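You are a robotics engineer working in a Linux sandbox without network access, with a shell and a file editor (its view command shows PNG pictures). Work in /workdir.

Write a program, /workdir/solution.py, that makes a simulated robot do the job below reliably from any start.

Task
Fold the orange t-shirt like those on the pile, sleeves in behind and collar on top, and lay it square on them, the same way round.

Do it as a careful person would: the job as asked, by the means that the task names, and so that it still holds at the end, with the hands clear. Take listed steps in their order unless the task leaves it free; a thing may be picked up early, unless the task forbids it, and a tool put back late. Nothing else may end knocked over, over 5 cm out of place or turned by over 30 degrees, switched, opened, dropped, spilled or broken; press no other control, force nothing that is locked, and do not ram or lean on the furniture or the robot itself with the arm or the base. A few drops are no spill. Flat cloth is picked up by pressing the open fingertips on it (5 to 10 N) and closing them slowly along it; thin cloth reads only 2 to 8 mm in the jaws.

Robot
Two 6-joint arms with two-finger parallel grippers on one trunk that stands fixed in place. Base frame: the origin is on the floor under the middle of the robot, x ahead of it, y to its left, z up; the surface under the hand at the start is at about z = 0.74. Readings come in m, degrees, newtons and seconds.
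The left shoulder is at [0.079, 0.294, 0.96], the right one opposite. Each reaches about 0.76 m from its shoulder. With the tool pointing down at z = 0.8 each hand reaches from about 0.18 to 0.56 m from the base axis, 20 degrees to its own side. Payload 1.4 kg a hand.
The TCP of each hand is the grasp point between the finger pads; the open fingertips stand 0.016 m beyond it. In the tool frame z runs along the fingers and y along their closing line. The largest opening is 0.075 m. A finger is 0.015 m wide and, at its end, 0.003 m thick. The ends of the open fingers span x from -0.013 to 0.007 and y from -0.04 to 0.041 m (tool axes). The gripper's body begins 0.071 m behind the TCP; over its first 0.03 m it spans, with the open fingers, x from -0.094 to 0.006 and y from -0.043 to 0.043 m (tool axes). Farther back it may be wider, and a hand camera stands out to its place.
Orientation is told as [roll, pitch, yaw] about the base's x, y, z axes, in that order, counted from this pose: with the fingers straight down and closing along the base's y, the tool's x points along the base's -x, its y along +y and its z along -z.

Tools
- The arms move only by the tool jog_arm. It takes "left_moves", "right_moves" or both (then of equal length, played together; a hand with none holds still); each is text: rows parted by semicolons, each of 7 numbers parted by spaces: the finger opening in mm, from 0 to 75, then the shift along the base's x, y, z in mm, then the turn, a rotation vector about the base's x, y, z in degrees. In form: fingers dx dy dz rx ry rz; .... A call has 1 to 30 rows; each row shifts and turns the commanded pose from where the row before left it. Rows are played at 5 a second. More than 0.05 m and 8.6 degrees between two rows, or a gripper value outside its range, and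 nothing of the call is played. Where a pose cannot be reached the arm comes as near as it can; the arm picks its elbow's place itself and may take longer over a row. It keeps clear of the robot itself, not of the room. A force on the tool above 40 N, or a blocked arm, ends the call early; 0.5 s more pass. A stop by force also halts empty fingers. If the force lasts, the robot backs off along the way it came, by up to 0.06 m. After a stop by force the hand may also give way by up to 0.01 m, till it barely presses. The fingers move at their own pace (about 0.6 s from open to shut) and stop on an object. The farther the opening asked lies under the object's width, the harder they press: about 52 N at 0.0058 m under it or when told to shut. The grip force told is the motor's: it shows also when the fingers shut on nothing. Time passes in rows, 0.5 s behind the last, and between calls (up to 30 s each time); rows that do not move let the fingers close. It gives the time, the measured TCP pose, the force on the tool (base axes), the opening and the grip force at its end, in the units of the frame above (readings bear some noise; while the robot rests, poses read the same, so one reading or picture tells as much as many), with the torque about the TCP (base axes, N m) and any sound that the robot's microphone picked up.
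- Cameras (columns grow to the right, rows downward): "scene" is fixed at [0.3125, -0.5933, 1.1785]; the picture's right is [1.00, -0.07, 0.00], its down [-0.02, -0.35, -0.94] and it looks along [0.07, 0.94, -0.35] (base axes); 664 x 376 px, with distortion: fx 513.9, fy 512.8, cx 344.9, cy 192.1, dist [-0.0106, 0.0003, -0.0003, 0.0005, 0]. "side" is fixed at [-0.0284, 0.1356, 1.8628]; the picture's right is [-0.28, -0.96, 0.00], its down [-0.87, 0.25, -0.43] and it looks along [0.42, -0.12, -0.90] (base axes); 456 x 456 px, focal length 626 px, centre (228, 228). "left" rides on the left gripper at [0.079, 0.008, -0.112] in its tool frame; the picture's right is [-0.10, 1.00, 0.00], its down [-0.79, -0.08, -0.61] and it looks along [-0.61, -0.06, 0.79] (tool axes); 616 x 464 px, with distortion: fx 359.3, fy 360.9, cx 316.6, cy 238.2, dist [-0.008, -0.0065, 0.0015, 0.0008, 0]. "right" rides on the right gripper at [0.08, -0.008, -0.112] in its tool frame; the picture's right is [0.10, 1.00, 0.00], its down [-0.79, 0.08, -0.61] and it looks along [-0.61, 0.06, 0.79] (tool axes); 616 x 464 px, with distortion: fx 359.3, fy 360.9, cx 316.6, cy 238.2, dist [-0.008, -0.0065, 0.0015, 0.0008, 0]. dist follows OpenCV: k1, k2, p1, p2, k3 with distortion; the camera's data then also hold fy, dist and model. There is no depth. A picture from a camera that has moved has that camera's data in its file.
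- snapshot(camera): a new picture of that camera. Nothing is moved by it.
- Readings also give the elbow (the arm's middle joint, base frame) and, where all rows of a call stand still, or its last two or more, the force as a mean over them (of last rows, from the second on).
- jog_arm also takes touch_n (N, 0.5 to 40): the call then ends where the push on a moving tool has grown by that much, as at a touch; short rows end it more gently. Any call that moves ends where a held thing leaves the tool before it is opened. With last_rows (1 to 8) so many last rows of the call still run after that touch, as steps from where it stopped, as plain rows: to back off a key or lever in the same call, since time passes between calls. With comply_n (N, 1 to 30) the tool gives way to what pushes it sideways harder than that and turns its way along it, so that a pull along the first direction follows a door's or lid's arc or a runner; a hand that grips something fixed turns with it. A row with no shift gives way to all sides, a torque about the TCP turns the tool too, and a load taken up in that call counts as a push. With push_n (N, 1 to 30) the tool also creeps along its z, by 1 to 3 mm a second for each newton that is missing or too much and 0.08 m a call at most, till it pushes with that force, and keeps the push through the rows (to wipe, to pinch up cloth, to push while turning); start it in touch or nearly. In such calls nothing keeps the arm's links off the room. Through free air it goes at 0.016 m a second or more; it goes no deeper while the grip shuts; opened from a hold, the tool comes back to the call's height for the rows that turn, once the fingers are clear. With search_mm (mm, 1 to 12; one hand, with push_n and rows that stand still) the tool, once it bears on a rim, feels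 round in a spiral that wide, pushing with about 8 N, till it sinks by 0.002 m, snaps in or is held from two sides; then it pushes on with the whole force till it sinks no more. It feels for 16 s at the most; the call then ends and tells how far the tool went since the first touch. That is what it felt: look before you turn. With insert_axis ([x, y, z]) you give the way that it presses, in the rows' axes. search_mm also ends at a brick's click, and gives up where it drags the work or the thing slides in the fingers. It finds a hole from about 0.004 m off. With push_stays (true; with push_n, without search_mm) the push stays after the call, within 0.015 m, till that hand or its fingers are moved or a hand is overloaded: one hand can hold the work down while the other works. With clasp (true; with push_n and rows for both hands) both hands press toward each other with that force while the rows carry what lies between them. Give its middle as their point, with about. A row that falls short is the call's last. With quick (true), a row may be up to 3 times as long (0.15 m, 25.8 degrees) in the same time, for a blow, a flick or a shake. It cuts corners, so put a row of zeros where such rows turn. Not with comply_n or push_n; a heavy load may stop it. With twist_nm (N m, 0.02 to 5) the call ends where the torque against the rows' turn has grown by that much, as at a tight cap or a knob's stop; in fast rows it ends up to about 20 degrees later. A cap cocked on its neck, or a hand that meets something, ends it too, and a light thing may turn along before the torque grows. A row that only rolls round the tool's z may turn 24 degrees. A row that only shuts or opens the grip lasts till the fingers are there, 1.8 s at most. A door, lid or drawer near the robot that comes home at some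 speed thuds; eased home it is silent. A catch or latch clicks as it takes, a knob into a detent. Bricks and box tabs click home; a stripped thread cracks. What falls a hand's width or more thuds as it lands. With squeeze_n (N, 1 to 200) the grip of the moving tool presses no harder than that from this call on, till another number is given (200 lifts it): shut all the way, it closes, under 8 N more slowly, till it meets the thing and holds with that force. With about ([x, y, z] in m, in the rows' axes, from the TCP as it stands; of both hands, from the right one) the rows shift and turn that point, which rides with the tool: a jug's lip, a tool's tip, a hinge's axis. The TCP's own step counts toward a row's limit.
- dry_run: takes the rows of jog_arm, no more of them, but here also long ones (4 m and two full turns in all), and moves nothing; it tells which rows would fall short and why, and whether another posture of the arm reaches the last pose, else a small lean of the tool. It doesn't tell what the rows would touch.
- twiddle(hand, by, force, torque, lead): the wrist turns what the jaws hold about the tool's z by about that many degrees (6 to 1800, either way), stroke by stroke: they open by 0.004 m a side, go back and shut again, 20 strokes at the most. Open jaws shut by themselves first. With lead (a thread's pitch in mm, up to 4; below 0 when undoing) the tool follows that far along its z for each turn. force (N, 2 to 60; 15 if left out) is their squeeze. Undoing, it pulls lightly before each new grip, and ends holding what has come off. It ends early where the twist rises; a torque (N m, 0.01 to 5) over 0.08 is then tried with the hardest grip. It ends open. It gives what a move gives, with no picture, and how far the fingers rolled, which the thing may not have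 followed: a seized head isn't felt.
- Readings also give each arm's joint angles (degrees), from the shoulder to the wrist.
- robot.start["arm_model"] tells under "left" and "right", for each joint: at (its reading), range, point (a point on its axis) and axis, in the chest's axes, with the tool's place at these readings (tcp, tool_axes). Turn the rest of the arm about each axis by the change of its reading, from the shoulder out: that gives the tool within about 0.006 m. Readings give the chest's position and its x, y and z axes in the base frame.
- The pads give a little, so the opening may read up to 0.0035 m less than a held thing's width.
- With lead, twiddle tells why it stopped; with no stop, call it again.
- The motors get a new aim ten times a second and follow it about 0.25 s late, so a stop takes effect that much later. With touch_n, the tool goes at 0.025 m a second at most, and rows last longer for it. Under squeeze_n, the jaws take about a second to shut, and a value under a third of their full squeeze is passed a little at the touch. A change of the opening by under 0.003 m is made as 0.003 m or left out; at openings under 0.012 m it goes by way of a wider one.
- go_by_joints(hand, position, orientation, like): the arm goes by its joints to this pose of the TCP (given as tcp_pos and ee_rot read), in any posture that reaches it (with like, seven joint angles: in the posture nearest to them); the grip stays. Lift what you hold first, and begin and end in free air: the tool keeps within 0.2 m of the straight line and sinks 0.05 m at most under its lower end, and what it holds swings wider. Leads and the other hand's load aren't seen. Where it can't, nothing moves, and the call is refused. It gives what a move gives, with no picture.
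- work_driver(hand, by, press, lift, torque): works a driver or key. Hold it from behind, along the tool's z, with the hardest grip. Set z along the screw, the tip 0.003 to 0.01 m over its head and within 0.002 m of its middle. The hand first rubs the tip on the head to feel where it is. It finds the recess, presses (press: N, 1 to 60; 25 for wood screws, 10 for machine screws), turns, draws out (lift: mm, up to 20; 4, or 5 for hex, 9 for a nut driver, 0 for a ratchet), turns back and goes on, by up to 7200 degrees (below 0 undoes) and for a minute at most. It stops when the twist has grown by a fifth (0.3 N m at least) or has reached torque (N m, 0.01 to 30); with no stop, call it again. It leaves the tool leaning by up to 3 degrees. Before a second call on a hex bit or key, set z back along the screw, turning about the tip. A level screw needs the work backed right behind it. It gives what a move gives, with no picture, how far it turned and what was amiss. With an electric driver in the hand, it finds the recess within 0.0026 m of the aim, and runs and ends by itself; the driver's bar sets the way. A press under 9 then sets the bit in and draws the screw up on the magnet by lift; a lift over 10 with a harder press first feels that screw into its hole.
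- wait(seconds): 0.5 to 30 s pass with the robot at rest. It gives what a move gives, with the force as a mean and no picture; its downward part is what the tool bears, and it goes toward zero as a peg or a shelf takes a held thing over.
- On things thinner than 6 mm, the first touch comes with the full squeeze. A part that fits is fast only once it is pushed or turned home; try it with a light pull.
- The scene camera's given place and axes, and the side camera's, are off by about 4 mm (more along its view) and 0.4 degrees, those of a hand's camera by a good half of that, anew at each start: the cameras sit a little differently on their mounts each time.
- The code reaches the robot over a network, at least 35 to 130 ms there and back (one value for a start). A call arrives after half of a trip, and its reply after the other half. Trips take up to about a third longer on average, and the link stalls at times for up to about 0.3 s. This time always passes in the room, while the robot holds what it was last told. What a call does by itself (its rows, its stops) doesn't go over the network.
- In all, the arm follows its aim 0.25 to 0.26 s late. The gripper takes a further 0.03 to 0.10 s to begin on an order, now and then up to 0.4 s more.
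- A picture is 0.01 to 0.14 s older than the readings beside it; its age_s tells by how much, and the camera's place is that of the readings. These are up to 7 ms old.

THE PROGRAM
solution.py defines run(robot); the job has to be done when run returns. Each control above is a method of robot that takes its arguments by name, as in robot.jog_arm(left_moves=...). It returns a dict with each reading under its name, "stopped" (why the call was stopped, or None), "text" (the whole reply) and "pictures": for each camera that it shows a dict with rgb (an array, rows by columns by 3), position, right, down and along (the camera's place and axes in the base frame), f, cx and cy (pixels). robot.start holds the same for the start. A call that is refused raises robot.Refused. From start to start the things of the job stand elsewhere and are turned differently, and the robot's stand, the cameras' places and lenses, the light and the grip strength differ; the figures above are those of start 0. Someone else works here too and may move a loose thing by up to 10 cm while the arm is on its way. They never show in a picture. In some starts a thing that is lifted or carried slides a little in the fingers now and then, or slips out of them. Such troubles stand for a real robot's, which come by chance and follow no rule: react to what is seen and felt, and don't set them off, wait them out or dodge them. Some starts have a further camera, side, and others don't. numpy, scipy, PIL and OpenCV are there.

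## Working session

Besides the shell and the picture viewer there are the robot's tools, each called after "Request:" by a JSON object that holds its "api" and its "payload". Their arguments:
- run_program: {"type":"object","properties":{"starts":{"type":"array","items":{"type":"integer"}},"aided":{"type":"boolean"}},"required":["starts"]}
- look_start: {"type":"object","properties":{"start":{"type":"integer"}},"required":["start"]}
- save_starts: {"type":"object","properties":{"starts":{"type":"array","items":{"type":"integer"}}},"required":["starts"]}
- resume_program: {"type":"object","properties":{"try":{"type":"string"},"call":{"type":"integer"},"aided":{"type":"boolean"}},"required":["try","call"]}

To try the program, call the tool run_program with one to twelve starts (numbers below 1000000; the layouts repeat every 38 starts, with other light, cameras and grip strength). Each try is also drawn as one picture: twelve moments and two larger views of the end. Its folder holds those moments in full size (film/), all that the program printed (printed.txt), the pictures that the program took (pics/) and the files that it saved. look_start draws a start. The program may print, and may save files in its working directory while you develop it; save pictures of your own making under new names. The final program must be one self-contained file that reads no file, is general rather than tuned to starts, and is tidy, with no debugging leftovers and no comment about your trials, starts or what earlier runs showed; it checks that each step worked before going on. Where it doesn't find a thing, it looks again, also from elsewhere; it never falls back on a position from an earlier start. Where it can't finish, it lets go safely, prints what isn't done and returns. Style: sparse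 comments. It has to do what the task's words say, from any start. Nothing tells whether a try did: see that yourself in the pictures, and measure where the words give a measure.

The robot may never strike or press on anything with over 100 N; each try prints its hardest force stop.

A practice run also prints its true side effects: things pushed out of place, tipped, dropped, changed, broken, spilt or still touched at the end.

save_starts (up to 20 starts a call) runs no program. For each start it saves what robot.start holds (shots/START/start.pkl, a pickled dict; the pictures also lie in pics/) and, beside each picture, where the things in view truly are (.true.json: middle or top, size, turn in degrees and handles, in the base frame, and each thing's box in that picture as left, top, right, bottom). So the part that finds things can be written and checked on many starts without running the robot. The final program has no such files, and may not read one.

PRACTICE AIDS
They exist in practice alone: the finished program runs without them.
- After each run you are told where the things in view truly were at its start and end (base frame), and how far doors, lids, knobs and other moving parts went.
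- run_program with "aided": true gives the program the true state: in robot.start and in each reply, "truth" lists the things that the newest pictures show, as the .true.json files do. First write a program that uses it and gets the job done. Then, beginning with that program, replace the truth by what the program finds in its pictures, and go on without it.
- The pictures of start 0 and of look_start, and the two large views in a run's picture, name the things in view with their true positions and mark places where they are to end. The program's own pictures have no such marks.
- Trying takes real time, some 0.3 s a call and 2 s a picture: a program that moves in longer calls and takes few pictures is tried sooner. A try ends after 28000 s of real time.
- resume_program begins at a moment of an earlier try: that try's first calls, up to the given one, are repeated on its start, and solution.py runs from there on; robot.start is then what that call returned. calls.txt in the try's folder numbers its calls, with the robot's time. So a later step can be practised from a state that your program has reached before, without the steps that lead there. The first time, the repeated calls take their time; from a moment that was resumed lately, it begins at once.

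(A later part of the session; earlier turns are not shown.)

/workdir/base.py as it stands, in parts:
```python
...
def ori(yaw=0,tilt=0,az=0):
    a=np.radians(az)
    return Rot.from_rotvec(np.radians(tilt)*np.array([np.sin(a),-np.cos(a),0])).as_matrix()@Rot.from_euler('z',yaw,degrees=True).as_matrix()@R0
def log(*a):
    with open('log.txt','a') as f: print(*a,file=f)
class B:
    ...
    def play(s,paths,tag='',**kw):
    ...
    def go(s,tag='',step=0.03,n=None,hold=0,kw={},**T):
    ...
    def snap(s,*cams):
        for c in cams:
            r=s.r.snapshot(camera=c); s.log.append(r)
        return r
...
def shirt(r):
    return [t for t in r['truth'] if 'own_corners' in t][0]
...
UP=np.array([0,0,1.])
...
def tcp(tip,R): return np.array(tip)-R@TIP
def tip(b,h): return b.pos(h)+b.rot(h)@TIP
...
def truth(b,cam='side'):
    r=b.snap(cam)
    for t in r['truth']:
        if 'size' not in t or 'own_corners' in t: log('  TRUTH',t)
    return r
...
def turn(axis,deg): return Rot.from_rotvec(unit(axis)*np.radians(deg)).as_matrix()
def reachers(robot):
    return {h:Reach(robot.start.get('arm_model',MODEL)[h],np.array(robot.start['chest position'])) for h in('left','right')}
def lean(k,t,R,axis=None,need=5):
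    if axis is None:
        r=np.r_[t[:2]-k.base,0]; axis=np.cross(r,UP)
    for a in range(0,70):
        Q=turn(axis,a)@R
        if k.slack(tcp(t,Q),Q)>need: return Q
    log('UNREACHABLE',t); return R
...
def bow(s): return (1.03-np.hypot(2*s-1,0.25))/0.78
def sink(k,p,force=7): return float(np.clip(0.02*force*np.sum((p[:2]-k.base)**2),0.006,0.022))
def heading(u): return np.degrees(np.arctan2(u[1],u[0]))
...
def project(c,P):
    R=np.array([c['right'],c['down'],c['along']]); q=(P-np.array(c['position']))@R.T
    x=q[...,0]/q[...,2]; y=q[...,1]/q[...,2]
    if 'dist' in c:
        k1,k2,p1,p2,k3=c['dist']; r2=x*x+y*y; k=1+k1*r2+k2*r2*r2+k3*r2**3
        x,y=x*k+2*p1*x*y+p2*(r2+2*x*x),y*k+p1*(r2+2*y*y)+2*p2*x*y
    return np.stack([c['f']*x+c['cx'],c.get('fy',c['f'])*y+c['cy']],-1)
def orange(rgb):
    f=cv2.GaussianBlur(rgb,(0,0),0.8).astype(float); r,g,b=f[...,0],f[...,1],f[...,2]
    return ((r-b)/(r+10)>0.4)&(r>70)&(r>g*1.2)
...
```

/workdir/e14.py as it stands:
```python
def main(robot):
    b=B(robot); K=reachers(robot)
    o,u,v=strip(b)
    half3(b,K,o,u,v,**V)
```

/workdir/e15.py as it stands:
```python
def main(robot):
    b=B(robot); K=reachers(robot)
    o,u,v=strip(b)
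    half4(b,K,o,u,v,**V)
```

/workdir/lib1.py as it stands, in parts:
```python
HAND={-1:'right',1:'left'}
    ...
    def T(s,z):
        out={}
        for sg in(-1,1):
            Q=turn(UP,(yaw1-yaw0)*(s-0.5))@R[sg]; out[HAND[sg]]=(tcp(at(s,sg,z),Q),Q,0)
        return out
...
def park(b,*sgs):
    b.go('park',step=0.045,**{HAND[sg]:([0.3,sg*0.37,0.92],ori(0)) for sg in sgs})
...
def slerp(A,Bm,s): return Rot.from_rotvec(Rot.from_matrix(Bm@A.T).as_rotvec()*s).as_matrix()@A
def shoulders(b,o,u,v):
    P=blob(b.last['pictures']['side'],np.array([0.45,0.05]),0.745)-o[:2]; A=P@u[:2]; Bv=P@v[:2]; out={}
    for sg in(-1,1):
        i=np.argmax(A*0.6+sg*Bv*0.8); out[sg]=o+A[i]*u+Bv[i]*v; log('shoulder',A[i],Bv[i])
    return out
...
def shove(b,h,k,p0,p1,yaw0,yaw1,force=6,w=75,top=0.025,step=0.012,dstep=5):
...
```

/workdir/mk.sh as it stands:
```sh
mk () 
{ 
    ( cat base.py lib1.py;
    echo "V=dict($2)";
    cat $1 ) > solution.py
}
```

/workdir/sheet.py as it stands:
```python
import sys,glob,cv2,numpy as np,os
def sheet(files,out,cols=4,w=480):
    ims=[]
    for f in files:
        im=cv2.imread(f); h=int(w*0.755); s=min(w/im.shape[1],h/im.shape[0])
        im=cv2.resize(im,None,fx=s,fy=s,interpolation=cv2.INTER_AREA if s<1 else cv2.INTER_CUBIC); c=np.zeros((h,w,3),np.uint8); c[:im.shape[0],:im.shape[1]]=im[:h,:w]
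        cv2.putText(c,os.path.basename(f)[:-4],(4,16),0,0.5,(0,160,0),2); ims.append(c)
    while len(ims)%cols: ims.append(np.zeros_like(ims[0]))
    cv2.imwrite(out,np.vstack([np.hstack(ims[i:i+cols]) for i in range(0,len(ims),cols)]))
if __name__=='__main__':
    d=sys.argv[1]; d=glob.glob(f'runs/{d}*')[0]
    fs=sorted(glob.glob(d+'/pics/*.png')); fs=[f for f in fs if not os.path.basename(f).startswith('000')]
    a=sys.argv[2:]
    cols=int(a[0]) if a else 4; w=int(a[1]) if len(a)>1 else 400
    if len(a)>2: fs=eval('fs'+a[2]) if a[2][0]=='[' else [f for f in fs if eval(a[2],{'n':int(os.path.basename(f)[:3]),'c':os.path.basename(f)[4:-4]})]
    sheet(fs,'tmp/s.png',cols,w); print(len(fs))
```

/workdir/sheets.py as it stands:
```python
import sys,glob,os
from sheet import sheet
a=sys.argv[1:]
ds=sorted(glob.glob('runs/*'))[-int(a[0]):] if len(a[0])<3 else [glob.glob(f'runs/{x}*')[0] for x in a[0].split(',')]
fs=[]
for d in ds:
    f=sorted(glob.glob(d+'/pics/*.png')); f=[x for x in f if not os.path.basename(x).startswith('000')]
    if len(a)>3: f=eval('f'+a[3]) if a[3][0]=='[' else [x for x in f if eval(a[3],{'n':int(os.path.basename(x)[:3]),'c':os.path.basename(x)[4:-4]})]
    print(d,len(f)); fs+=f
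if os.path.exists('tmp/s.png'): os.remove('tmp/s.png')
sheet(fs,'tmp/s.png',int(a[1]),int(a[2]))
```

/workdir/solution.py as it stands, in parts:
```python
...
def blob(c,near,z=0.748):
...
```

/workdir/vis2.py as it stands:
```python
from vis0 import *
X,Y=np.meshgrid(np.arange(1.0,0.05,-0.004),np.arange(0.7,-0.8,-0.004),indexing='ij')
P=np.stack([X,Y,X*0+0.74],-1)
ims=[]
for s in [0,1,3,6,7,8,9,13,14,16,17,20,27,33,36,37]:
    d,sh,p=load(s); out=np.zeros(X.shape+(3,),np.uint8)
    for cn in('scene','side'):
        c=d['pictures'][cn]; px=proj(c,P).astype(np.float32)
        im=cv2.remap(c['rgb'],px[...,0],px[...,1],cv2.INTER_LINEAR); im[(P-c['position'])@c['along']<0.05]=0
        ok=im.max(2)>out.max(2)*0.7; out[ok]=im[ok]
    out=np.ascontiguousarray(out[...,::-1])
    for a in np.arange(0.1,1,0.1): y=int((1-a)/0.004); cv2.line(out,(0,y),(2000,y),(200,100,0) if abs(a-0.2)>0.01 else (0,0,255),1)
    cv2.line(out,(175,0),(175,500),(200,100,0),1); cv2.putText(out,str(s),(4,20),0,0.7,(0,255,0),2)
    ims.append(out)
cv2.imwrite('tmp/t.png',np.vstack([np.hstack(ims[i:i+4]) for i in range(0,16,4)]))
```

View /workdir/tmp/s.png

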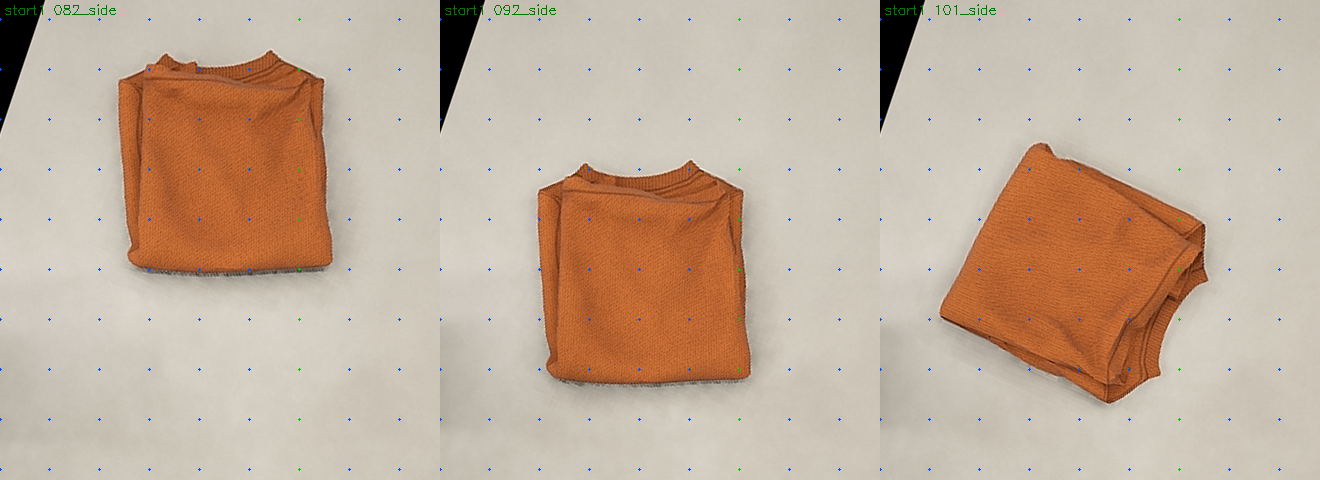

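```bash
cd /workdir; cat >> lib1.py <<'EOF'
def cells(c,centre,half,res,z):
    g=np.arange(-half,half,res); X,Y=np.meshgrid(centre[0]+g,centre[1]+g,indexing='ij'); P=np.stack([X,Y,X*0+z],-1)
    px=project(c,P).astype(np.float32); m=cv2.remap(orange(c['rgb']).astype(np.uint8),px[...,0],px[...,1],cv2.INTER_NEAREST)
    m[(P-c['position'])@c['along']<0.02]=0
    return P,cv2.morphologyEx(m,cv2.MORPH_OPEN,np.ones((3,3)))>0
def corner(c,guess,out,z=Z+0.003,r=0.045):
    P,m=cells(c,guess,r,0.001,z); P=P[m]; P=P[np.linalg.norm((P-guess)[:,:2],axis=1)<r]
    if len(P)<50: return None
    a=P@out; q=P[a>a.max()-0.003].mean(0); q+=out*(a.max()-q@out); q[2]=Z; return q
def settle(b,T,tol=0.002):
    for i in range(4):
        E={h:np.r_[(p-tip(b,h))[:2],0] for h,p in T.items()}
        if max(np.linalg.norm(e) for e in E.values())<tol: break
        b.go('settle',n=1,**{h:(b.p[h]+e,) for h,e in E.items()})
def nip(b,h,k,e,out,R,depth=0.024,gap=0.006,tip_in=5,force=7,least=0.0012,along=0.0,top=0.012):
    side=np.cross(UP,out)
    for attempt in range(3):
        span=depth+gap; c=e+out*(gap-span/2); press=sink(k,c,force)
        Q=turn(side,tip_in+(0,-4,3)[attempt])@R
        Q=lean(k,c-out*span/2-UP*press,Q,axis=out*np.sign(np.cross(c-np.r_[k.base,0],UP)@out),need=5)
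        y=Q[:,1]; w=span/np.hypot(*y[:2]); dz=abs(y[2])*w/2
        b.go('hover',hold=1,step=0.04,**{h:(tcp(c+UP*0.05,Q),Q,w*1000)})
        q=corner(b.snap(h)['pictures'][h],e,out); log('corner',e,q); e=q
        c=e+out*(gap-span/2)+side*along
        b.go('above',hold=1,step=0.02,**{h:(tcp(c+UP*(top+dz),Q),)})
        settle(b,{h:c}); off=b.p[h]-tcp(c,Q); off[2]=0; c=c+off
        b.go('down',step=0.005,hold=1,**{h:(tcp(c-UP*(press-dz),Q),)})
        b.snap(h)
        inner=tip(b,h)-out*span/2
        gs=list(np.arange(w*1000-4,11,-4))+[0,0,0,0]
        b.play({h:[(tcp(c-out*0.5*span*(1-g/1000/w)-UP*(press-dz*g/1000/w),Q),Q,g) for g in gs]},'close')
        inner[2]=Z
        if b.last[h+'_width']>least: break
        log('MISS'); b.go('open',n=2,**{h:(b.p[h]+UP*(press+0.01),None,w*1000)}); depth+=0.003
    return inner,Q
def half5(b,K,o,u,v,apex=0.75,uend=0.05,hd=0.026,th=20,zend=0.028,ang=58,tilt=5,yend=90,zs=0.022,**_):
    yaw=heading(u); S=shoulders(b,o,u,v); p0={}; Q={}
    b.go('over',step=0.045,**{HAND[sg]:(o+0.3*u+sg*0.17*v+UP*0.11,turn(v,-15)@ori(yaw-sg*(90-ang)),30) for sg in(-1,1)})
    for sg in(-1,1):
        out=turn(UP,sg*ang)@u; h=HAND[sg]
        p0[h],Q[h]=nip(b,h,K[h],S[sg],out,ori(yaw-sg*(90-ang)),hd)
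        b.go('ease',n=1,**{h:(tcp(p0[h],Q[h]),)})
    n=26; paths={}
    for sg in(-1,1):
        h=HAND[sg]; k=K[h]; a=p0[h]; e=a+u*(uend-(a-o)@u); d=np.linalg.norm(e-a)/2
        R1=turn(v,-tilt)@turn(u,-sg*th)@ori(yaw-sg*yend); path=[]
        for s in np.arange(1,n+1)/n:
            p=a+(e-a)*s+UP*(apex*d*bow(s)+zend*s); R=lean(k,p,slerp(Q[h],R1,s)); path.append((tcp(p,R),R,0))
        path.append(path[-1]); w=-turn(UP,sg*(90-yend))@u
        for du,z,g in[(0.003,zend,10),(0.007,zend,18),(0.012,zend,24),(0.02,zs,24),(0.032,zs,24),(0.04,zs+0.01,24),(0.04,0.07,24),(0.02,0.11,24)]:
            p=e+w*du+UP*z; path.append((tcp(p,R1),R1,g))
        paths[h]=path
    for a,c in((0,13),(13,20),(20,27),(27,40)):
        b.play({h:p[a:c] for h,p in paths.items()},'arc'); b.snap('scene' if c!=20 else 'left')
    b.go('apart',step=0.045,**{HAND[sg]:(o+0.1*u+sg*0.22*v+UP*0.16,ori(-sg*55)) for sg in(-1,1)})
    park(b,-1,1); truth(b); b.snap('scene')
EOF
sed 's/half3/half5/' e14.py > e15.py; . ./mk.sh; mk e15.py ""
```

```text
(no output)
```

Request:
{"api": "resume_program", "payload": {"try": "018_start33", "call": 43, "aided": true}}

```text
start 33: the program ran to its end; ended at 114 s after 30 calls; force stops 0; side effects: none; picture: runs/026_start33/film.png
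truly, at the start (base frame, m): orange t-shirt middle [0.484, -0.109, 0.742], its own corners (two of the hem, then the upper outer ends) [[0.225, -0.228, 0.742], [0.288, 0.098, 0.742], [0.645, 0.117, 0.743], [0.549, -0.379, 0.743]], the middle of its top edge [0.683, -0.148, 0.742], 100% lying open; folded orange t-shirt middle [0.428, -0.599, 0.771], turned -75.0 degrees; folded orange t-shirt middle [0.437, -0.587, 0.75], turned -77.0 degrees
truly, at the end (base frame, m): orange t-shirt middle [0.334, -0.016, 0.754], its own corners (two of the hem, then the upper outer ends) [[0.241, -0.008, 0.746], [0.229, -0.006, 0.761], [0.319, -0.034, 0.748], [0.314, 0.018, 0.754]], the middle of its top edge [0.236, -0.015, 0.762], 27% lying open; folded orange t-shirt middle [0.428, -0.599, 0.771], turned -75.0 degrees; folded orange t-shirt middle [0.437, -0.587, 0.75], turned -77.0 degrees
```

```bash
cd /workdir; d=$(ls -d runs/* | tail -1); cut -c1-170 $d/log.txt | grep -E "corner|settle|down|close|MISS|STOP|above|Error"; python3 sheets.py 1 4 400 '[2:]'
```

```text
  TRUTH {'name': 'orange t-shirt', 'centre': [0.454, -0.02, 0.748], 'corners': [[0.223, 0.058, 0.752], [0.224, -0.088, 0.75], [0.634, -0.125, 0.749], [0.629, 0.079, 0.753
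corner [ 0.636 -0.118  0.74 ] [ 0.62621394 -0.12804405  0.74      ]
above t=84.0 right cmd [ 0.6129 -0.1258  0.7657] got [0.6102, -0.1244, 0.7743] rot [4.5, -29.1, 30.8] F [4.2, 1.4, 1.5] w 0.0328 gf 0.0 
settle t=84.8 right cmd [ 0.6156 -0.1272  0.7657] got [0.6119, -0.1249, 0.7745] rot [4.5, -29.4, 30.7] F [-3.7, -0.5, 1.0] w 0.0328 gf 0.1 
down t=87.0 right cmd [ 0.6156 -0.1272  0.7317] got [0.6174, -0.1228, 0.7549] rot [4.5, -30.6, 30.8] F [-3.3, 0.6, 3.4] w 0.0328 gf 0.5 
close t=89.5 right cmd [ 0.6076 -0.1134  0.7305] got [0.6206, -0.1153, 0.7542] rot [4.4, -32.3, 30.9] F [2.1, -1.2, 4.8] w 0.0032 gf 11.9 
corner [0.634 0.086 0.74 ] [0.64464841 0.07090111 0.74      ]
above t=93.9 left cmd [0.6309 0.0697 0.7653] got [0.6333, 0.0747, 0.7799] rot [-2.9, -32.1, -36.2] F [0.0, -0.3, 1.6] w 0.0304 gf 0.0 
settle t=94.7 left cmd [0.6283 0.0648 0.7653] got [0.6302, 0.071, 0.7772] rot [-3.2, -31.7, -36.2] F [2.6, -0.3, 0.3] w 0.0304 gf 0.0 
down t=96.9 left cmd [0.6283 0.0648 0.7313] got [0.6344, 0.0671, 0.7592] rot [-2.9, -33.1, -36.3] F [-1.7, 0.7, 3.2] w 0.0304 gf 0.1 
close t=99.5 left cmd [0.6194 0.0515 0.7301] got [0.6367, 0.0544, 0.7595] rot [-3.2, -35.6, -35.9] F [7.2, -2.5, 5.1] w 0.0032 gf 10.0 
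  TRUTH {'name': 'orange t-shirt', 'centre': [0.334, -0.016, 0.754], 'corners': [[0.219, -0.089, 0.749], [0.425, -0.106, 0.755], [0.43, 0.073, 0.758], [0.22, 0.059, 0.75]
runs/026_start33 10
```

View /workdir/tmp/s.png

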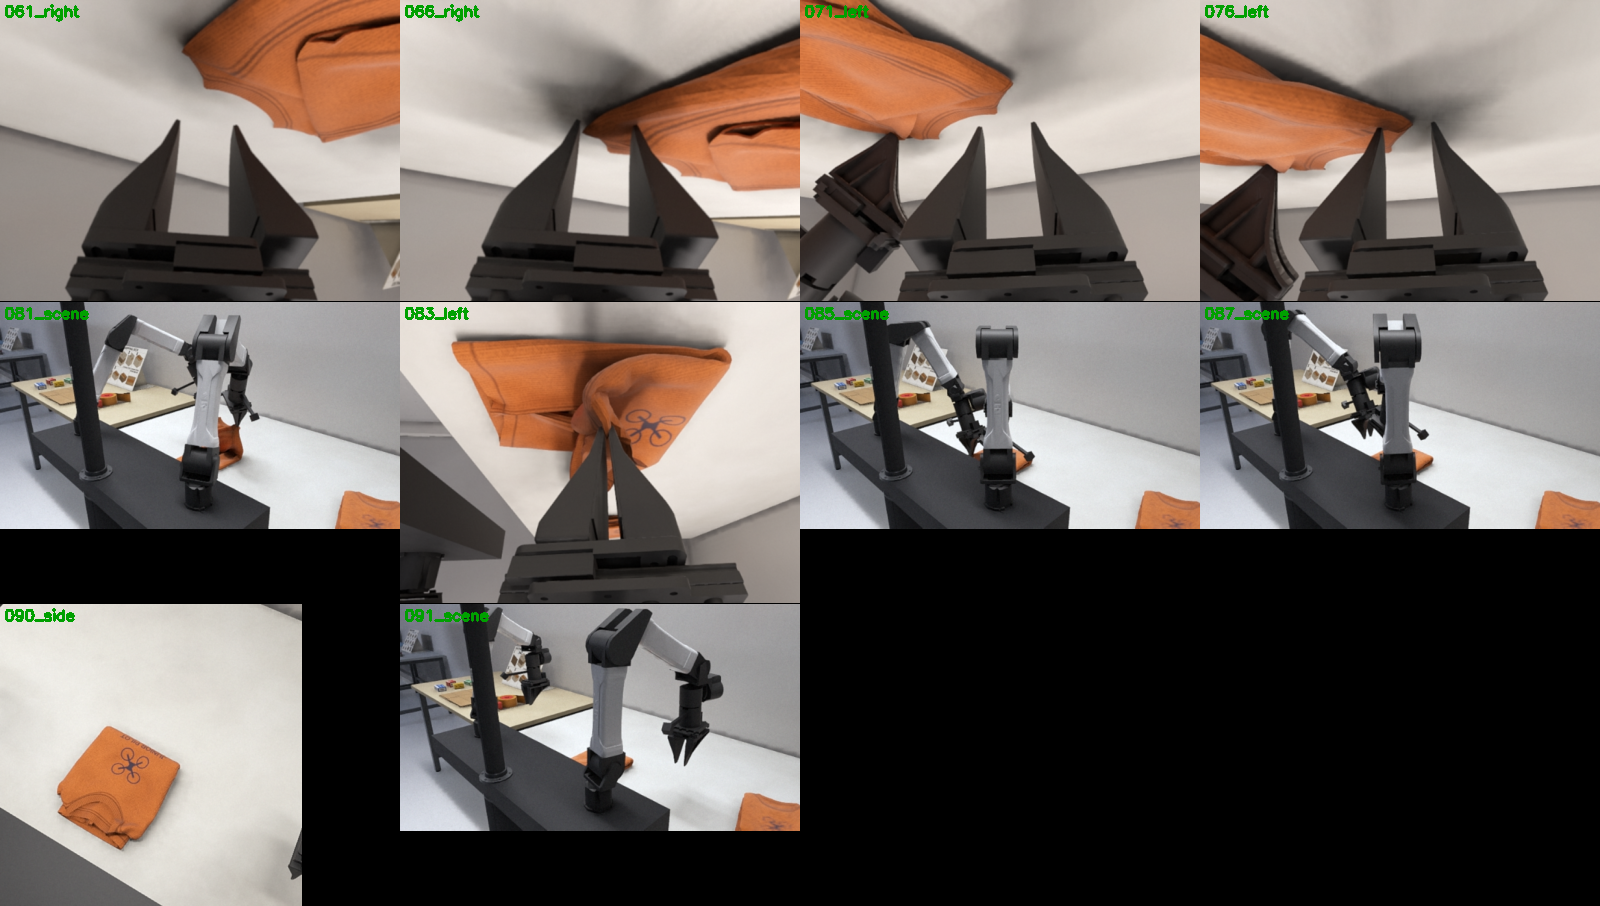

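```bash
cd /workdir; python3 top.py 1 2 '[-2:]' 'x=(0.68,0.17),y=(0.14,-0.18),res=0.0007,z=0.755'; tail -3 runs/026_start33/calls.txt; grep TRUTH runs/026_start33/log.txt | tail -1
```

```text
71 114.1 s jog_arm
72 114.2 s snapshot
73 114.3 s snapshot
  TRUTH {'name': 'orange t-shirt', 'centre': [0.334, -0.016, 0.754], 'corners': [[0.219, -0.089, 0.749], [0.425, -0.106, 0.755], [0.43, 0.073, 0.758], [0.22, 0.059, 0.75]], 'top_z': 0.78, 'own_corners': [[0.241, -0.008, 0.746], [0.229, -0.006, 0.761], [0.319, -0.034, 0.748], [0.314, 0.018, 0.754]], 'lies_open': 0.27, 'neck': [0.236, -0.015, 0.762]}
```

View /workdir/tmp/s.png

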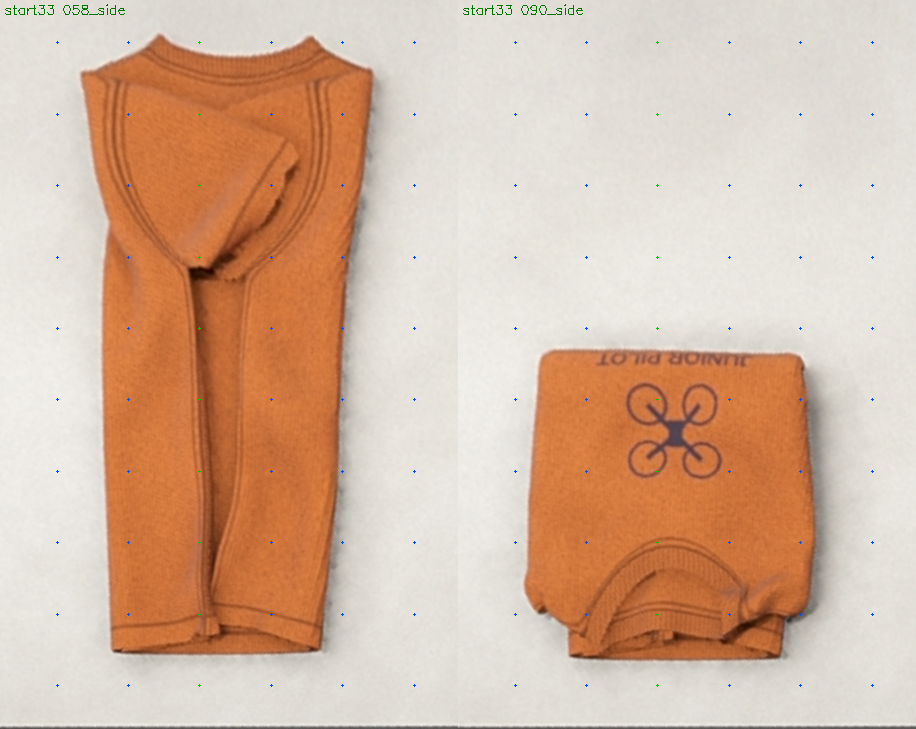

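```bash
cd /workdir; tail -3 runs/022_start1/calls.txt; cat > e17.py <<'EOF'
def shove2(b,h,k,p0,p1,yaw0,yaw1,zt,force=3,w=75,step=0.008,dstep=4):
    def pose(p,yaw,z):
        q=p.copy(); q[2]=zt+z; R=lean(k,q,ori(yaw),need=4); return tcp(q,R),R,w
    b.go('over',step=0.045,**{h:pose(p0,yaw0,0.08)}); b.go('over',hold=1,**{h:pose(p0,yaw0,0.03)})
    d=-sink(k,p0,force)+0.008
    b.go('press',step=0.005,**{h:pose(p0,yaw0,d)})
    n=int(max(np.linalg.norm(p1-p0)/step,abs(yaw1-yaw0)/dstep))+1
    b.play({h:[pose(p0+(p1-p0)*s,yaw0+(yaw1-yaw0)*s,d) for s in list(np.arange(1,n+1)/n)+[1]]},'slide')
    b.go('lift',step=0.02,**{h:pose(p1,yaw1,0.08)})
def main(robot):
    b=B(robot); K=reachers(robot); truth(b)
    c=np.array(shirt(b.last)['centre']); h='right'
    b.go('open',n=2,right=(None,None,75))
    shove2(b,h,K[h],c,c,0,30,0.782); b.go('away',step=0.045,right=([0.3,-0.5,0.98],ori(0))); truth(b); b.snap('scene')
    shove2(b,h,K[h],c,c+[0,0.03,0],0,0,0.782); b.go('away',step=0.045,right=([0.3,-0.5,0.98],ori(0))); truth(b); b.snap('scene')
EOF
. ./mk.sh; mk e17.py ""; python3 vis2.py
```

```text
78 134.3 s jog_arm
79 134.5 s snapshot
80 134.6 s snapshot
```

View /workdir/tmp/t.png

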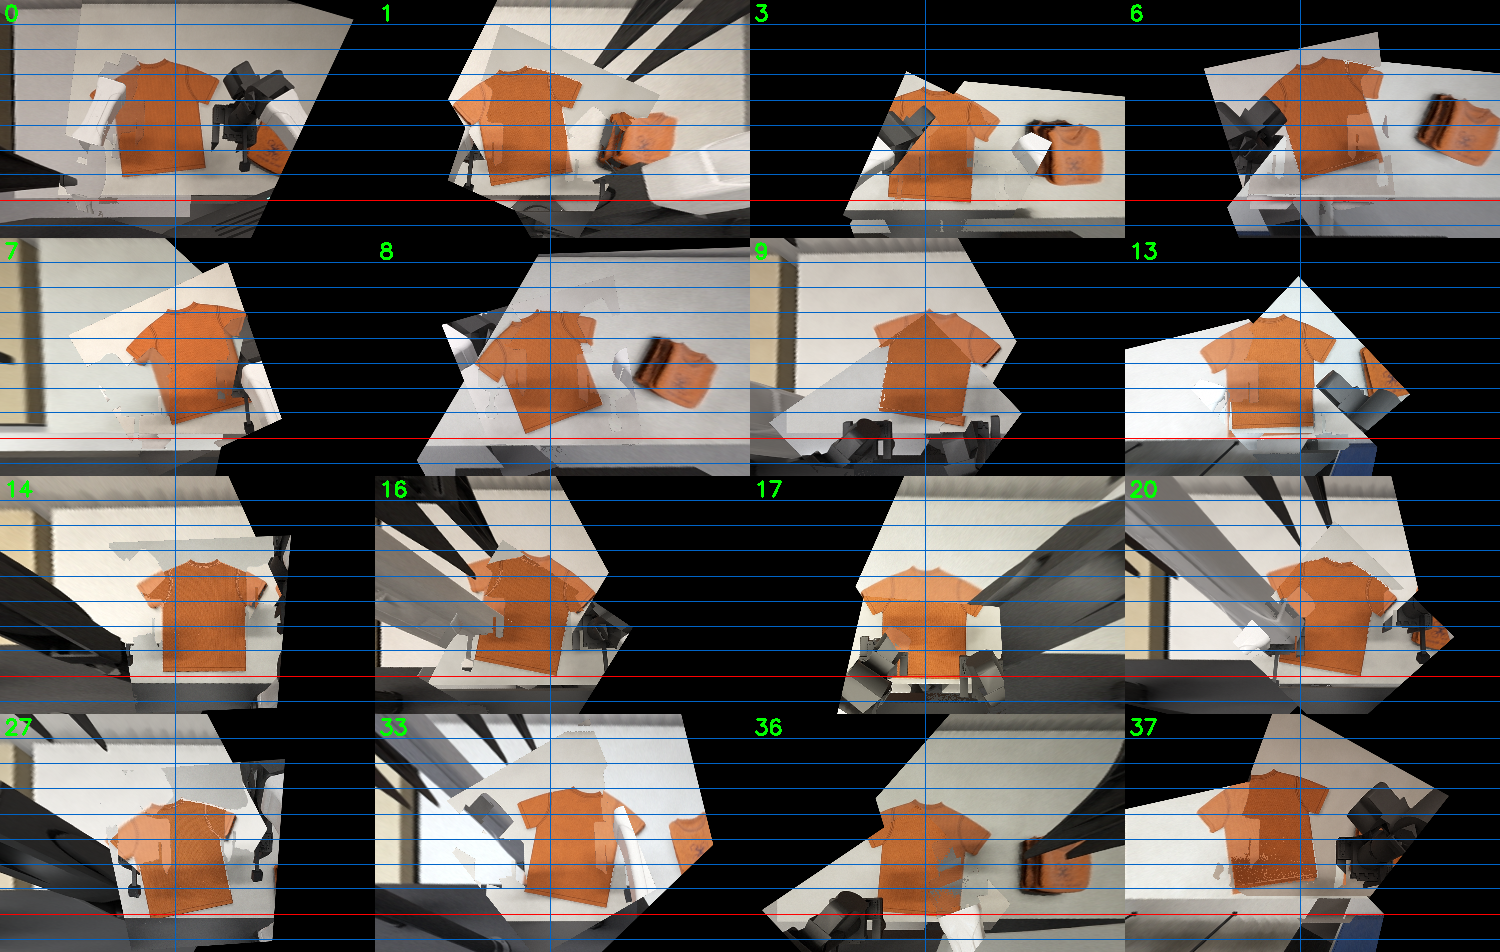

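Request:
{"api": "resume_program", "payload": {"try": "022_start1", "call": 80, "aided": true}}

```text
start 1: the program ran to its end; ended at 158 s after 18 calls; force stops 0; side effects: none; picture: runs/027_start1/film.png
truly, at the start (base frame, m): orange t-shirt middle [0.514, 0.113, 0.742], its own corners (two of the hem, then the upper outer ends) [[0.315, -0.091, 0.742], [0.257, 0.237, 0.742], [0.584, 0.382, 0.743], [0.671, -0.116, 0.743]], the middle of its top edge [0.714, 0.148, 0.742], 100% lying open; folded orange t-shirt middle [0.421, -0.3, 0.771], turned -105.0 degrees; folded orange t-shirt middle [0.431, -0.3, 0.75], turned -108.0 degrees
truly, at the end (base frame, m): orange t-shirt middle [0.403, -0.276, 0.789], its own corners (two of the hem, then the upper outer ends) [[0.478, -0.31, 0.791], [0.514, -0.269, 0.786], [0.423, -0.317, 0.791], [0.431, -0.256, 0.789]], the middle of its top edge [0.506, -0.292, 0.785], 26% lying open; folded orange t-shirt middle [0.418, -0.323, 0.771], turned -96.0 degrees; folded orange t-shirt middle [0.431, -0.303, 0.75], turned -107.0 degrees
```

```bash
cd /workdir; d=$(ls -d runs/* | tail -1); cut -c1-170 $d/log.txt | grep -E "press|slide|STOP|Error|TRUTH"; python3 sheets.py 1 3 520 '[1:]'; cat $d/pics/*scene.true.json | python3 -c "
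import sys,re
for m in re.findall(r'\"centre\": \[[^]]*\]|\"yaw\": [-0-9.]+',sys.stdin.read().replace('\n','')): print(re.sub(' +',' ',m),end=' ')"
```

```text
  TRUTH {'name': 'orange t-shirt', 'centre': [0.403, -0.277, 0.789], 'corners': [[0.304, -0.331, 0.791], [0.478, -0.377, 0.789], [0.52, -0.211, 0.754], [0.337, -0.168, 0.
press t=141.1 right cmd [ 0.4    -0.277   0.7989] got [0.4027, -0.2783, 0.8154] rot [0.1, -1.4, 1.1] F [-0.6, 0.5, 1.6] w 0.075 gf 0.0 
slide t=143.5 right cmd [ 0.4004 -0.2785  0.7989] got [0.3998, -0.2825, 0.8086] rot [-0.2, -0.5, 29.4] F [2.2, -0.2, 1.7] w 0.075 gf 0.1 
  TRUTH {'name': 'orange t-shirt', 'centre': [0.403, -0.277, 0.789], 'corners': [[0.304, -0.331, 0.791], [0.478, -0.377, 0.788], [0.517, -0.205, 0.761], [0.337, -0.168, 0
press t=152.1 right cmd [ 0.4    -0.277   0.7989] got [0.4027, -0.277, 0.8155] rot [0.0, -1.6, 1.1] F [0.4, -1.3, 2.5] w 0.075 gf 0.0 
slide t=153.7 right cmd [ 0.4    -0.247   0.7989] got [0.4005, -0.2509, 0.813] rot [-0.1, -1.5, 0.8] F [-1.5, -2.0, 0.9] w 0.075 gf 0.0 
  TRUTH {'name': 'orange t-shirt', 'centre': [0.403, -0.276, 0.789], 'corners': [[0.308, -0.339, 0.795], [0.481, -0.374, 0.8], [0.517, -0.205, 0.76], [0.336, -0.167, 0.77
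runs/027_start1 5
cat: 'runs/027_start1/pics/*scene.true.json': No such file or directory
```

View /workdir/tmp/s.png

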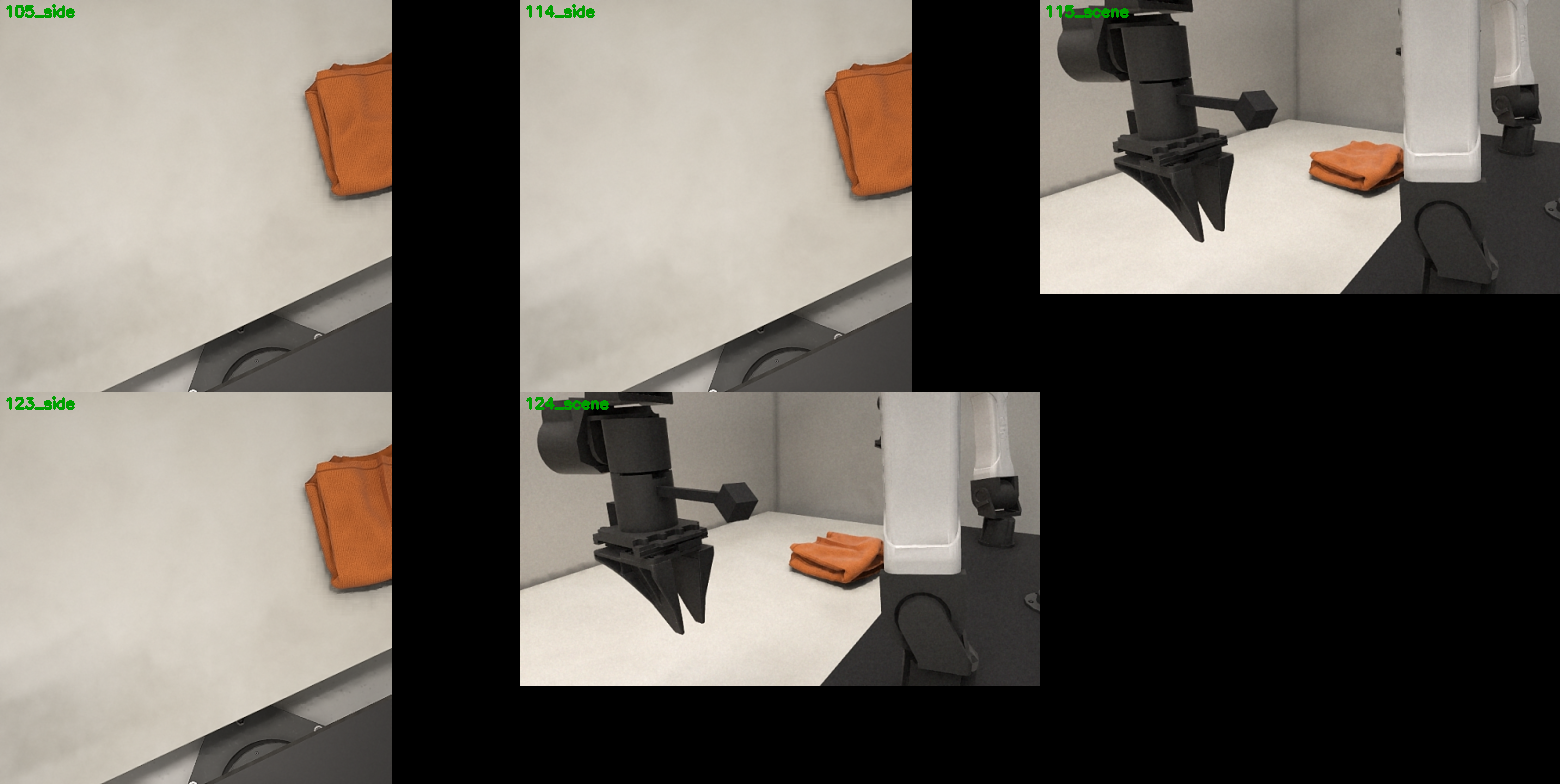

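```bash
cd /workdir; sed -i 's/d=-sink(k,p0,force)+0.008/d=-sink(k,p0,7)+0.002/; s/^def main(robot):/def piles(b): log([(t["centre"],t.get("yaw"),t.get("corners")) for t in b.last["truth"]+b.r.snapshot(camera="scene")["truth"] ][-3:])\ndef main(robot):/; s/truth(b); b.snap(.scene.)/b.snap("side"); piles(b)/' e17.py; . ./mk.sh; mk e17.py ""
```

```text
(no output)
```

Request:
{"api": "resume_program", "payload": {"try": "022_start1", "call": 80, "aided": true}}

```text
start 1: the program ran to its end; ended at 159 s after 18 calls; force stops 0; side effects: none; picture: runs/028_start1/film.png
truly, at the start (base frame, m): orange t-shirt middle [0.514, 0.113, 0.742], its own corners (two of the hem, then the upper outer ends) [[0.315, -0.091, 0.742], [0.257, 0.237, 0.742], [0.584, 0.382, 0.743], [0.671, -0.116, 0.743]], the middle of its top edge [0.714, 0.148, 0.742], 100% lying open; folded orange t-shirt middle [0.421, -0.3, 0.771], turned -105.0 degrees; folded orange t-shirt middle [0.431, -0.3, 0.75], turned -108.0 degrees
truly, at the end (base frame, m): orange t-shirt middle [0.4, -0.27, 0.787], its own corners (two of the hem, then the upper outer ends) [[0.484, -0.295, 0.79], [0.506, -0.251, 0.786], [0.428, -0.303, 0.791], [0.427, -0.246, 0.788]], the middle of its top edge [0.509, -0.278, 0.783], 26% lying open; folded orange t-shirt middle [0.418, -0.323, 0.771], turned -96.0 degrees; folded orange t-shirt middle [0.431, -0.303, 0.75], turned -107.0 degrees
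```

```bash
cd /workdir; d=$(ls -d runs/* | tail -1); cut -c1-270 $d/log.txt | grep -E "press|slide|STOP|Error|TRUTH|^\["; python3 sheets.py 1 3 420 '[1:]'
```

```text
  TRUTH {'name': 'orange t-shirt', 'centre': [0.403, -0.277, 0.789], 'corners': [[0.304, -0.331, 0.791], [0.478, -0.377, 0.789], [0.52, -0.211, 0.754], [0.337, -0.168, 0.775]], 'top_z': 0.826, 'own_corners': [[0.478, -0.311, 0.791], [0.514, -0.269, 0.786], [0.422, -0.31
press t=141.7 right cmd [ 0.4    -0.277   0.7835] got [0.4025, -0.2783, 0.806] rot [0.1, -1.4, 1.0] F [-1.0, 0.7, 5.3] w 0.075 gf 0.0 
slide t=144.2 right cmd [ 0.4004 -0.2785  0.7835] got [0.3969, -0.2816, 0.8041] rot [-0.3, 0.3, 28.0] F [1.5, 0.9, 9.4] w 0.075 gf 0.1 
[([0.4, -0.277, 0.789], None, [[0.305, -0.34, 0.792], [0.489, -0.369, 0.789], [0.509, -0.199, 0.744], [0.321, -0.178, 0.778]]), ([0.418, -0.323, 0.771], -96.0, None), ([0.431, -0.303, 0.75], -107.0, None)]
press t=153.4 right cmd [ 0.4    -0.277   0.7835] got [0.4034, -0.278, 0.806] rot [0.0, -1.4, 1.1] F [0.0, -1.2, 6.0] w 0.075 gf 0.0 
slide t=155.0 right cmd [ 0.4    -0.247   0.7835] got [0.4032, -0.2612, 0.8042] rot [-2.6, -1.8, 1.0] F [-1.3, -3.2, 5.0] w 0.075 gf 0.1 
[([0.4, -0.27, 0.787], None, [[0.306, -0.34, 0.794], [0.476, -0.373, 0.789], [0.506, -0.191, 0.749], [0.319, -0.174, 0.764]]), ([0.418, -0.323, 0.771], -96.0, None), ([0.431, -0.303, 0.75], -107.0, None)]
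runs/028_start1 5
```

View /workdir/tmp/s.png

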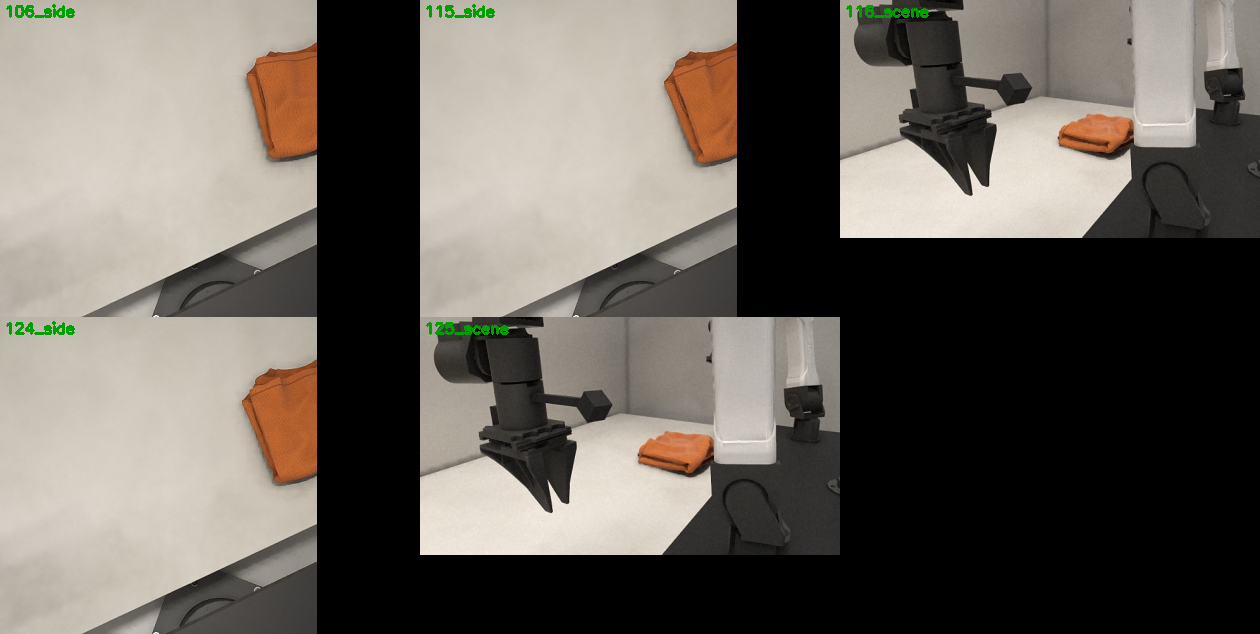

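```bash
cd /workdir; cat >> lib1.py <<'EOF'
def E(a): return turn(UP,a)[:,0]
def wrap(a,m=360): return (a+m/2)%m-m/2
def rectfit(b,near,yaw):
    P=blob(truth(b)['pictures']['side'],near,0.755)
    (cx,cy),(w,h),a=cv2.minAreaRect(P.astype(np.float32)); a=yaw+wrap(a-yaw,90)
    log('rect',cx,cy,a,np.ptp(P@E(a)[:2]),np.ptp(P@E(a+90)[:2])); return np.array([cx,cy,Z]),a
DIAG=-140.4
def course(pc,pyaw,d=0.18,rho=0.25,ell=0.08,depth=0.028,start=-75):
    f=pyaw+DIAG; A=np.r_[pc[:2],Z]+E(f)*(0.1485-depth-d); out=[(A,f)]; ds=0.01
    for i in range(90):
        if i*ds>=ell: f=min(f+np.degrees(ds/rho),pyaw+start)
        A=A-E(f)*ds; out.append((A,f))
    return out
def tow(b,K,pc,pyaw,C,c,yaw,d=0.18,depth=0.028,ptip=15,lift=0.022,roll=35,zend=0.014,over=0.0,rend=20,**_):
    h='right'; k=K[h]; f=yaw+DIAG; zt=pc[2]+0.0105
    p0,Q=nip(b,h,k,c+E(f)*0.135,E(f),ori(f+90),depth,gap=0.008,tip_in=ptip,least=0.002,top=0.03)
    def pose(p,f,r,g=0):
        R=lean(k,p,turn(E(f+90),r)@ori(f+90)); return tcp(p,R),R,g
    H=[A+E(f)*d for A,f in C[::-1]]; off=p0-H[0]; log('off',off); path=[]; n=len(H)
    for i,(p,(A,f)) in enumerate(zip(H,C[::-1])):
        s=min(1,(i+1)/6); left=min(1,(n-1-i)/8)
        p=p+off*max(0,1-i/15)+E(f)*over*(1-left); p[2]=Z+(zt+zend+(lift-zend)*left-Z)*np.sin(s*np.pi/2)
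        path.append(pose(p,f,rend+(ptip+(roll-ptip)*s-rend)*left))
    for a in range(0,n,10):
        b.play({h:path[a:a+10]},'tow'); b.snap('scene',h)
    b.play({h:[pose(p+E(f)*a+UP*z,f,r,g) for a,z,r,g in[(0,0,rend,0),(0,0,rend,12),(0.004,0.002,rend,22),(0.012,0.003,rend,26),(0.022,0.004,rend,26),(0.035,0.006,rend*0.7,26),(0.05,0.02,rend*0.4,26),(0.05,0.05,0,26),(0.03,0.09,0,26)]]},'off')
    p=np.r_[pc[:2],Z+0.2]-E(pyaw)*0.03; R=lean(k,p,ori(pyaw))
    b.go('look',step=0.045,**{h:(tcp(p,R),R,75)}); b.snap(h)
    b.go('away',step=0.045,**{h:([0.3,-0.2,0.98],ori(0))}); truth(b); b.snap('scene')
def fetch(b,K,pc,pyaw,d=0.18,rho=0.25,ell=0.08,start=-75,**_):
    c,yaw=rectfit(b,np.array([0.34,0,Z]),180); h='right'; k=K[h]
    C=course(pc,pyaw,d,rho,ell,start=start)
    for n,(A,f) in enumerate(C):
        m=A+E(f)*(d+0.028-0.1485)
        if n>30 and np.linalg.norm(m-np.r_[pc[:2],Z])>0.33 and np.linalg.norm(m[:2]-k.base)<0.5: break
        if n>45: break
    log('start',n,m,f); want=f-DIAG
    b.go('open',n=2,right=(None,None,75))
    spin=wrap(want-yaw+90)-90
    shove(b,h,k,c,m,20-spin*0.55,20+spin*0.55); park(b,-1)
    return C[:n+1],m,want
EOF
cat > e18.py <<'EOF'
def main(robot):
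    b=B(robot); K=reachers(robot); b.snap('scene'); pc,pyaw=np.array([0.432,-0.594,0.771]),14
    C,m,want=fetch(b,K,pc,pyaw,**V)
    c,yaw=rectfit(b,m,want)
    tow(b,K,pc,pyaw,C,c,yaw,**V)
EOF
. ./mk.sh; mk e18.py ""; python3 - <<'EOF'
exec(open('/workdir/solution.py').read())
for n,(A,f) in enumerate(course(np.array([0.432,-0.594,0.771]),14)[:60]):
    if n%5==0: print(n,(A+E(f)*0.18).round(2),(A+E(f)*0.06).round(2),round(f))
EOF
```

```text
0 [ 0.36 -0.69  0.74] [ 0.43 -0.59  0.74] -126
5 [ 0.39 -0.65  0.74] [ 0.46 -0.55  0.74] -126
10 [ 0.43 -0.62  0.74] [ 0.49 -0.52  0.74] -122
15 [ 0.48 -0.59  0.74] [ 0.53 -0.48  0.74] -110
20 [ 0.53 -0.55  0.74] [ 0.55 -0.43  0.74] -99
25 [ 0.57 -0.5   0.74] [ 0.56 -0.38  0.74] -87
30 [ 0.6  -0.45  0.74] [ 0.57 -0.33  0.74] -76
35 [ 0.61 -0.39  0.74] [ 0.56 -0.28  0.74] -65
40 [ 0.6  -0.34  0.74] [ 0.54 -0.23  0.74] -61
45 [ 0.57 -0.3   0.74] [ 0.51 -0.19  0.74] -61
50 [ 0.55 -0.25  0.74] [ 0.49 -0.15  0.74] -61
55 [ 0.52 -0.21  0.74] [ 0.47 -0.1   0.74] -61
```

Request:
{"api": "resume_program", "payload": {"try": "026_start33", "call": 73, "aided": true}}

```text
start 33: the program ran to its end; ended at 165 s after 38 calls; force stops 0; side effects: none; picture: runs/029_start33/film.png
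truly, at the start (base frame, m): orange t-shirt middle [0.484, -0.109, 0.742], its own corners (two of the hem, then the upper outer ends) [[0.225, -0.228, 0.742], [0.288, 0.098, 0.742], [0.645, 0.117, 0.743], [0.549, -0.379, 0.743]], the middle of its top edge [0.683, -0.148, 0.742], 100% lying open; folded orange t-shirt middle [0.428, -0.599, 0.771], turned -75.0 degrees; folded orange t-shirt middle [0.437, -0.587, 0.75], turned -77.0 degrees
truly, at the end (base frame, m): orange t-shirt middle [0.438, -0.604, 0.794], its own corners (two of the hem, then the upper outer ends) [[0.537, -0.572, 0.793], [0.541, -0.585, 0.801], [0.454, -0.576, 0.79], [0.475, -0.627, 0.795]], the middle of its top edge [0.527, -0.58, 0.804], 27% lying open
```

```bash
cd /workdir; d=$(ls -d runs/* | tail -1); cut -c1-170 $d/log.txt | grep -E "rect|start|corner|press|slide|close|tow|off|STOP|Error|MISS"; python3 sheets.py 1 4 400 '[2:]'
```

```text
  TRUTH {'name': 'orange t-shirt', 'centre': [0.334, -0.016, 0.754], 'corners': [[0.219, -0.089, 0.749], [0.425, -0.106, 0.755], [0.43, 0.073, 0.758], [0.22, 0.059, 0.75]
rect 0.3258683681488037 -0.00979246199131012 178.69806671142578 0.21594423813808425 0.20135710458756392
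start 36 [ 0.5571863  -0.26915901  0.74      ] -62.22872694534791
press t=122.7 right cmd [ 0.3251 -0.0127  0.7374] got [0.3298, -0.0084, 0.7665] rot [0.0, -2.0, 73.7] F [-0.4, -0.4, 9.1] w 0.0748 gf 0.2 
slide t=129.3 right cmd [ 0.5539 -0.2675  0.7339] got [0.5524, -0.2552, 0.7645] rot [3.7, -1.8, -35.0] F [-10.3, 1.2, 6.1] w 0.0748 gf 0.1 
  TRUTH {'name': 'orange t-shirt', 'centre': [0.538, -0.251, 0.753], 'corners': [[0.429, -0.318, 0.753], [0.599, -0.365, 0.757], [0.637, -0.156, 0.751], [0.495, -0.12, 0.
rect 0.5462133884429932 -0.23861117660999298 76.50426483154297 0.2129917161943039 0.20108969313718073
corner [ 0.6056142  -0.35984048  0.74      ] [ 0.56307554 -0.35412444  0.74      ]
close t=146.4 right cmd [ 0.5456 -0.3325  0.7309] got [0.5595, -0.3423, 0.7591] rot [15.5, -27.0, 24.2] F [3.5, -3.3, 7.6] w 0.0068 gf 18.6 
off [-0.05297868  0.0461504   0.        ]
tow t=149.4 right cmd [ 0.5508 -0.4689  0.8153] got [0.5465, -0.4686, 0.8166] rot [21.1, -26.5, 10.3] F [-6.2, 3.2, -0.5] w 0.0064 gf 17.3 
tow t=152.2 right cmd [ 0.4932 -0.5787  0.815 ] got [0.4999, -0.5806, 0.8246] rot [26.2, -27.3, -13.5] F [-0.5, 2.6, -0.6] w 0.0064 gf 16.7 
tow t=155.1 right cmd [ 0.3926 -0.6381  0.8153] got [0.4016, -0.6371, 0.8285] rot [32.6, -12.8, -36.4] F [-5.0, 9.0, 0.0] w 0.0064 gf 16.1 
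tow t=157.4 right cmd [ 0.3529 -0.6912  0.8099] got [0.3674, -0.6718, 0.8133] rot [21.9, -11.0, -37.0] F [0.8, 1.9, 1.5] w 0.0064 gf 17.1 
off t=160.4 right cmd [ 0.3383 -0.7104  0.9005] got [0.3439, -0.7121, 0.8938] rot [-3.3, -12.9, -36.2] F [-2.2, 2.7, -2.5] w 0.0256 gf 0.1 
  TRUTH {'name': 'orange t-shirt', 'centre': [0.438, -0.604, 0.794], 'corners': [[0.329, -0.553, 0.791], [0.38, -0.713, 0.789], [0.543, -0.677, 0.794], [0.53, -0.493, 0.7
runs/029_start33 15
```

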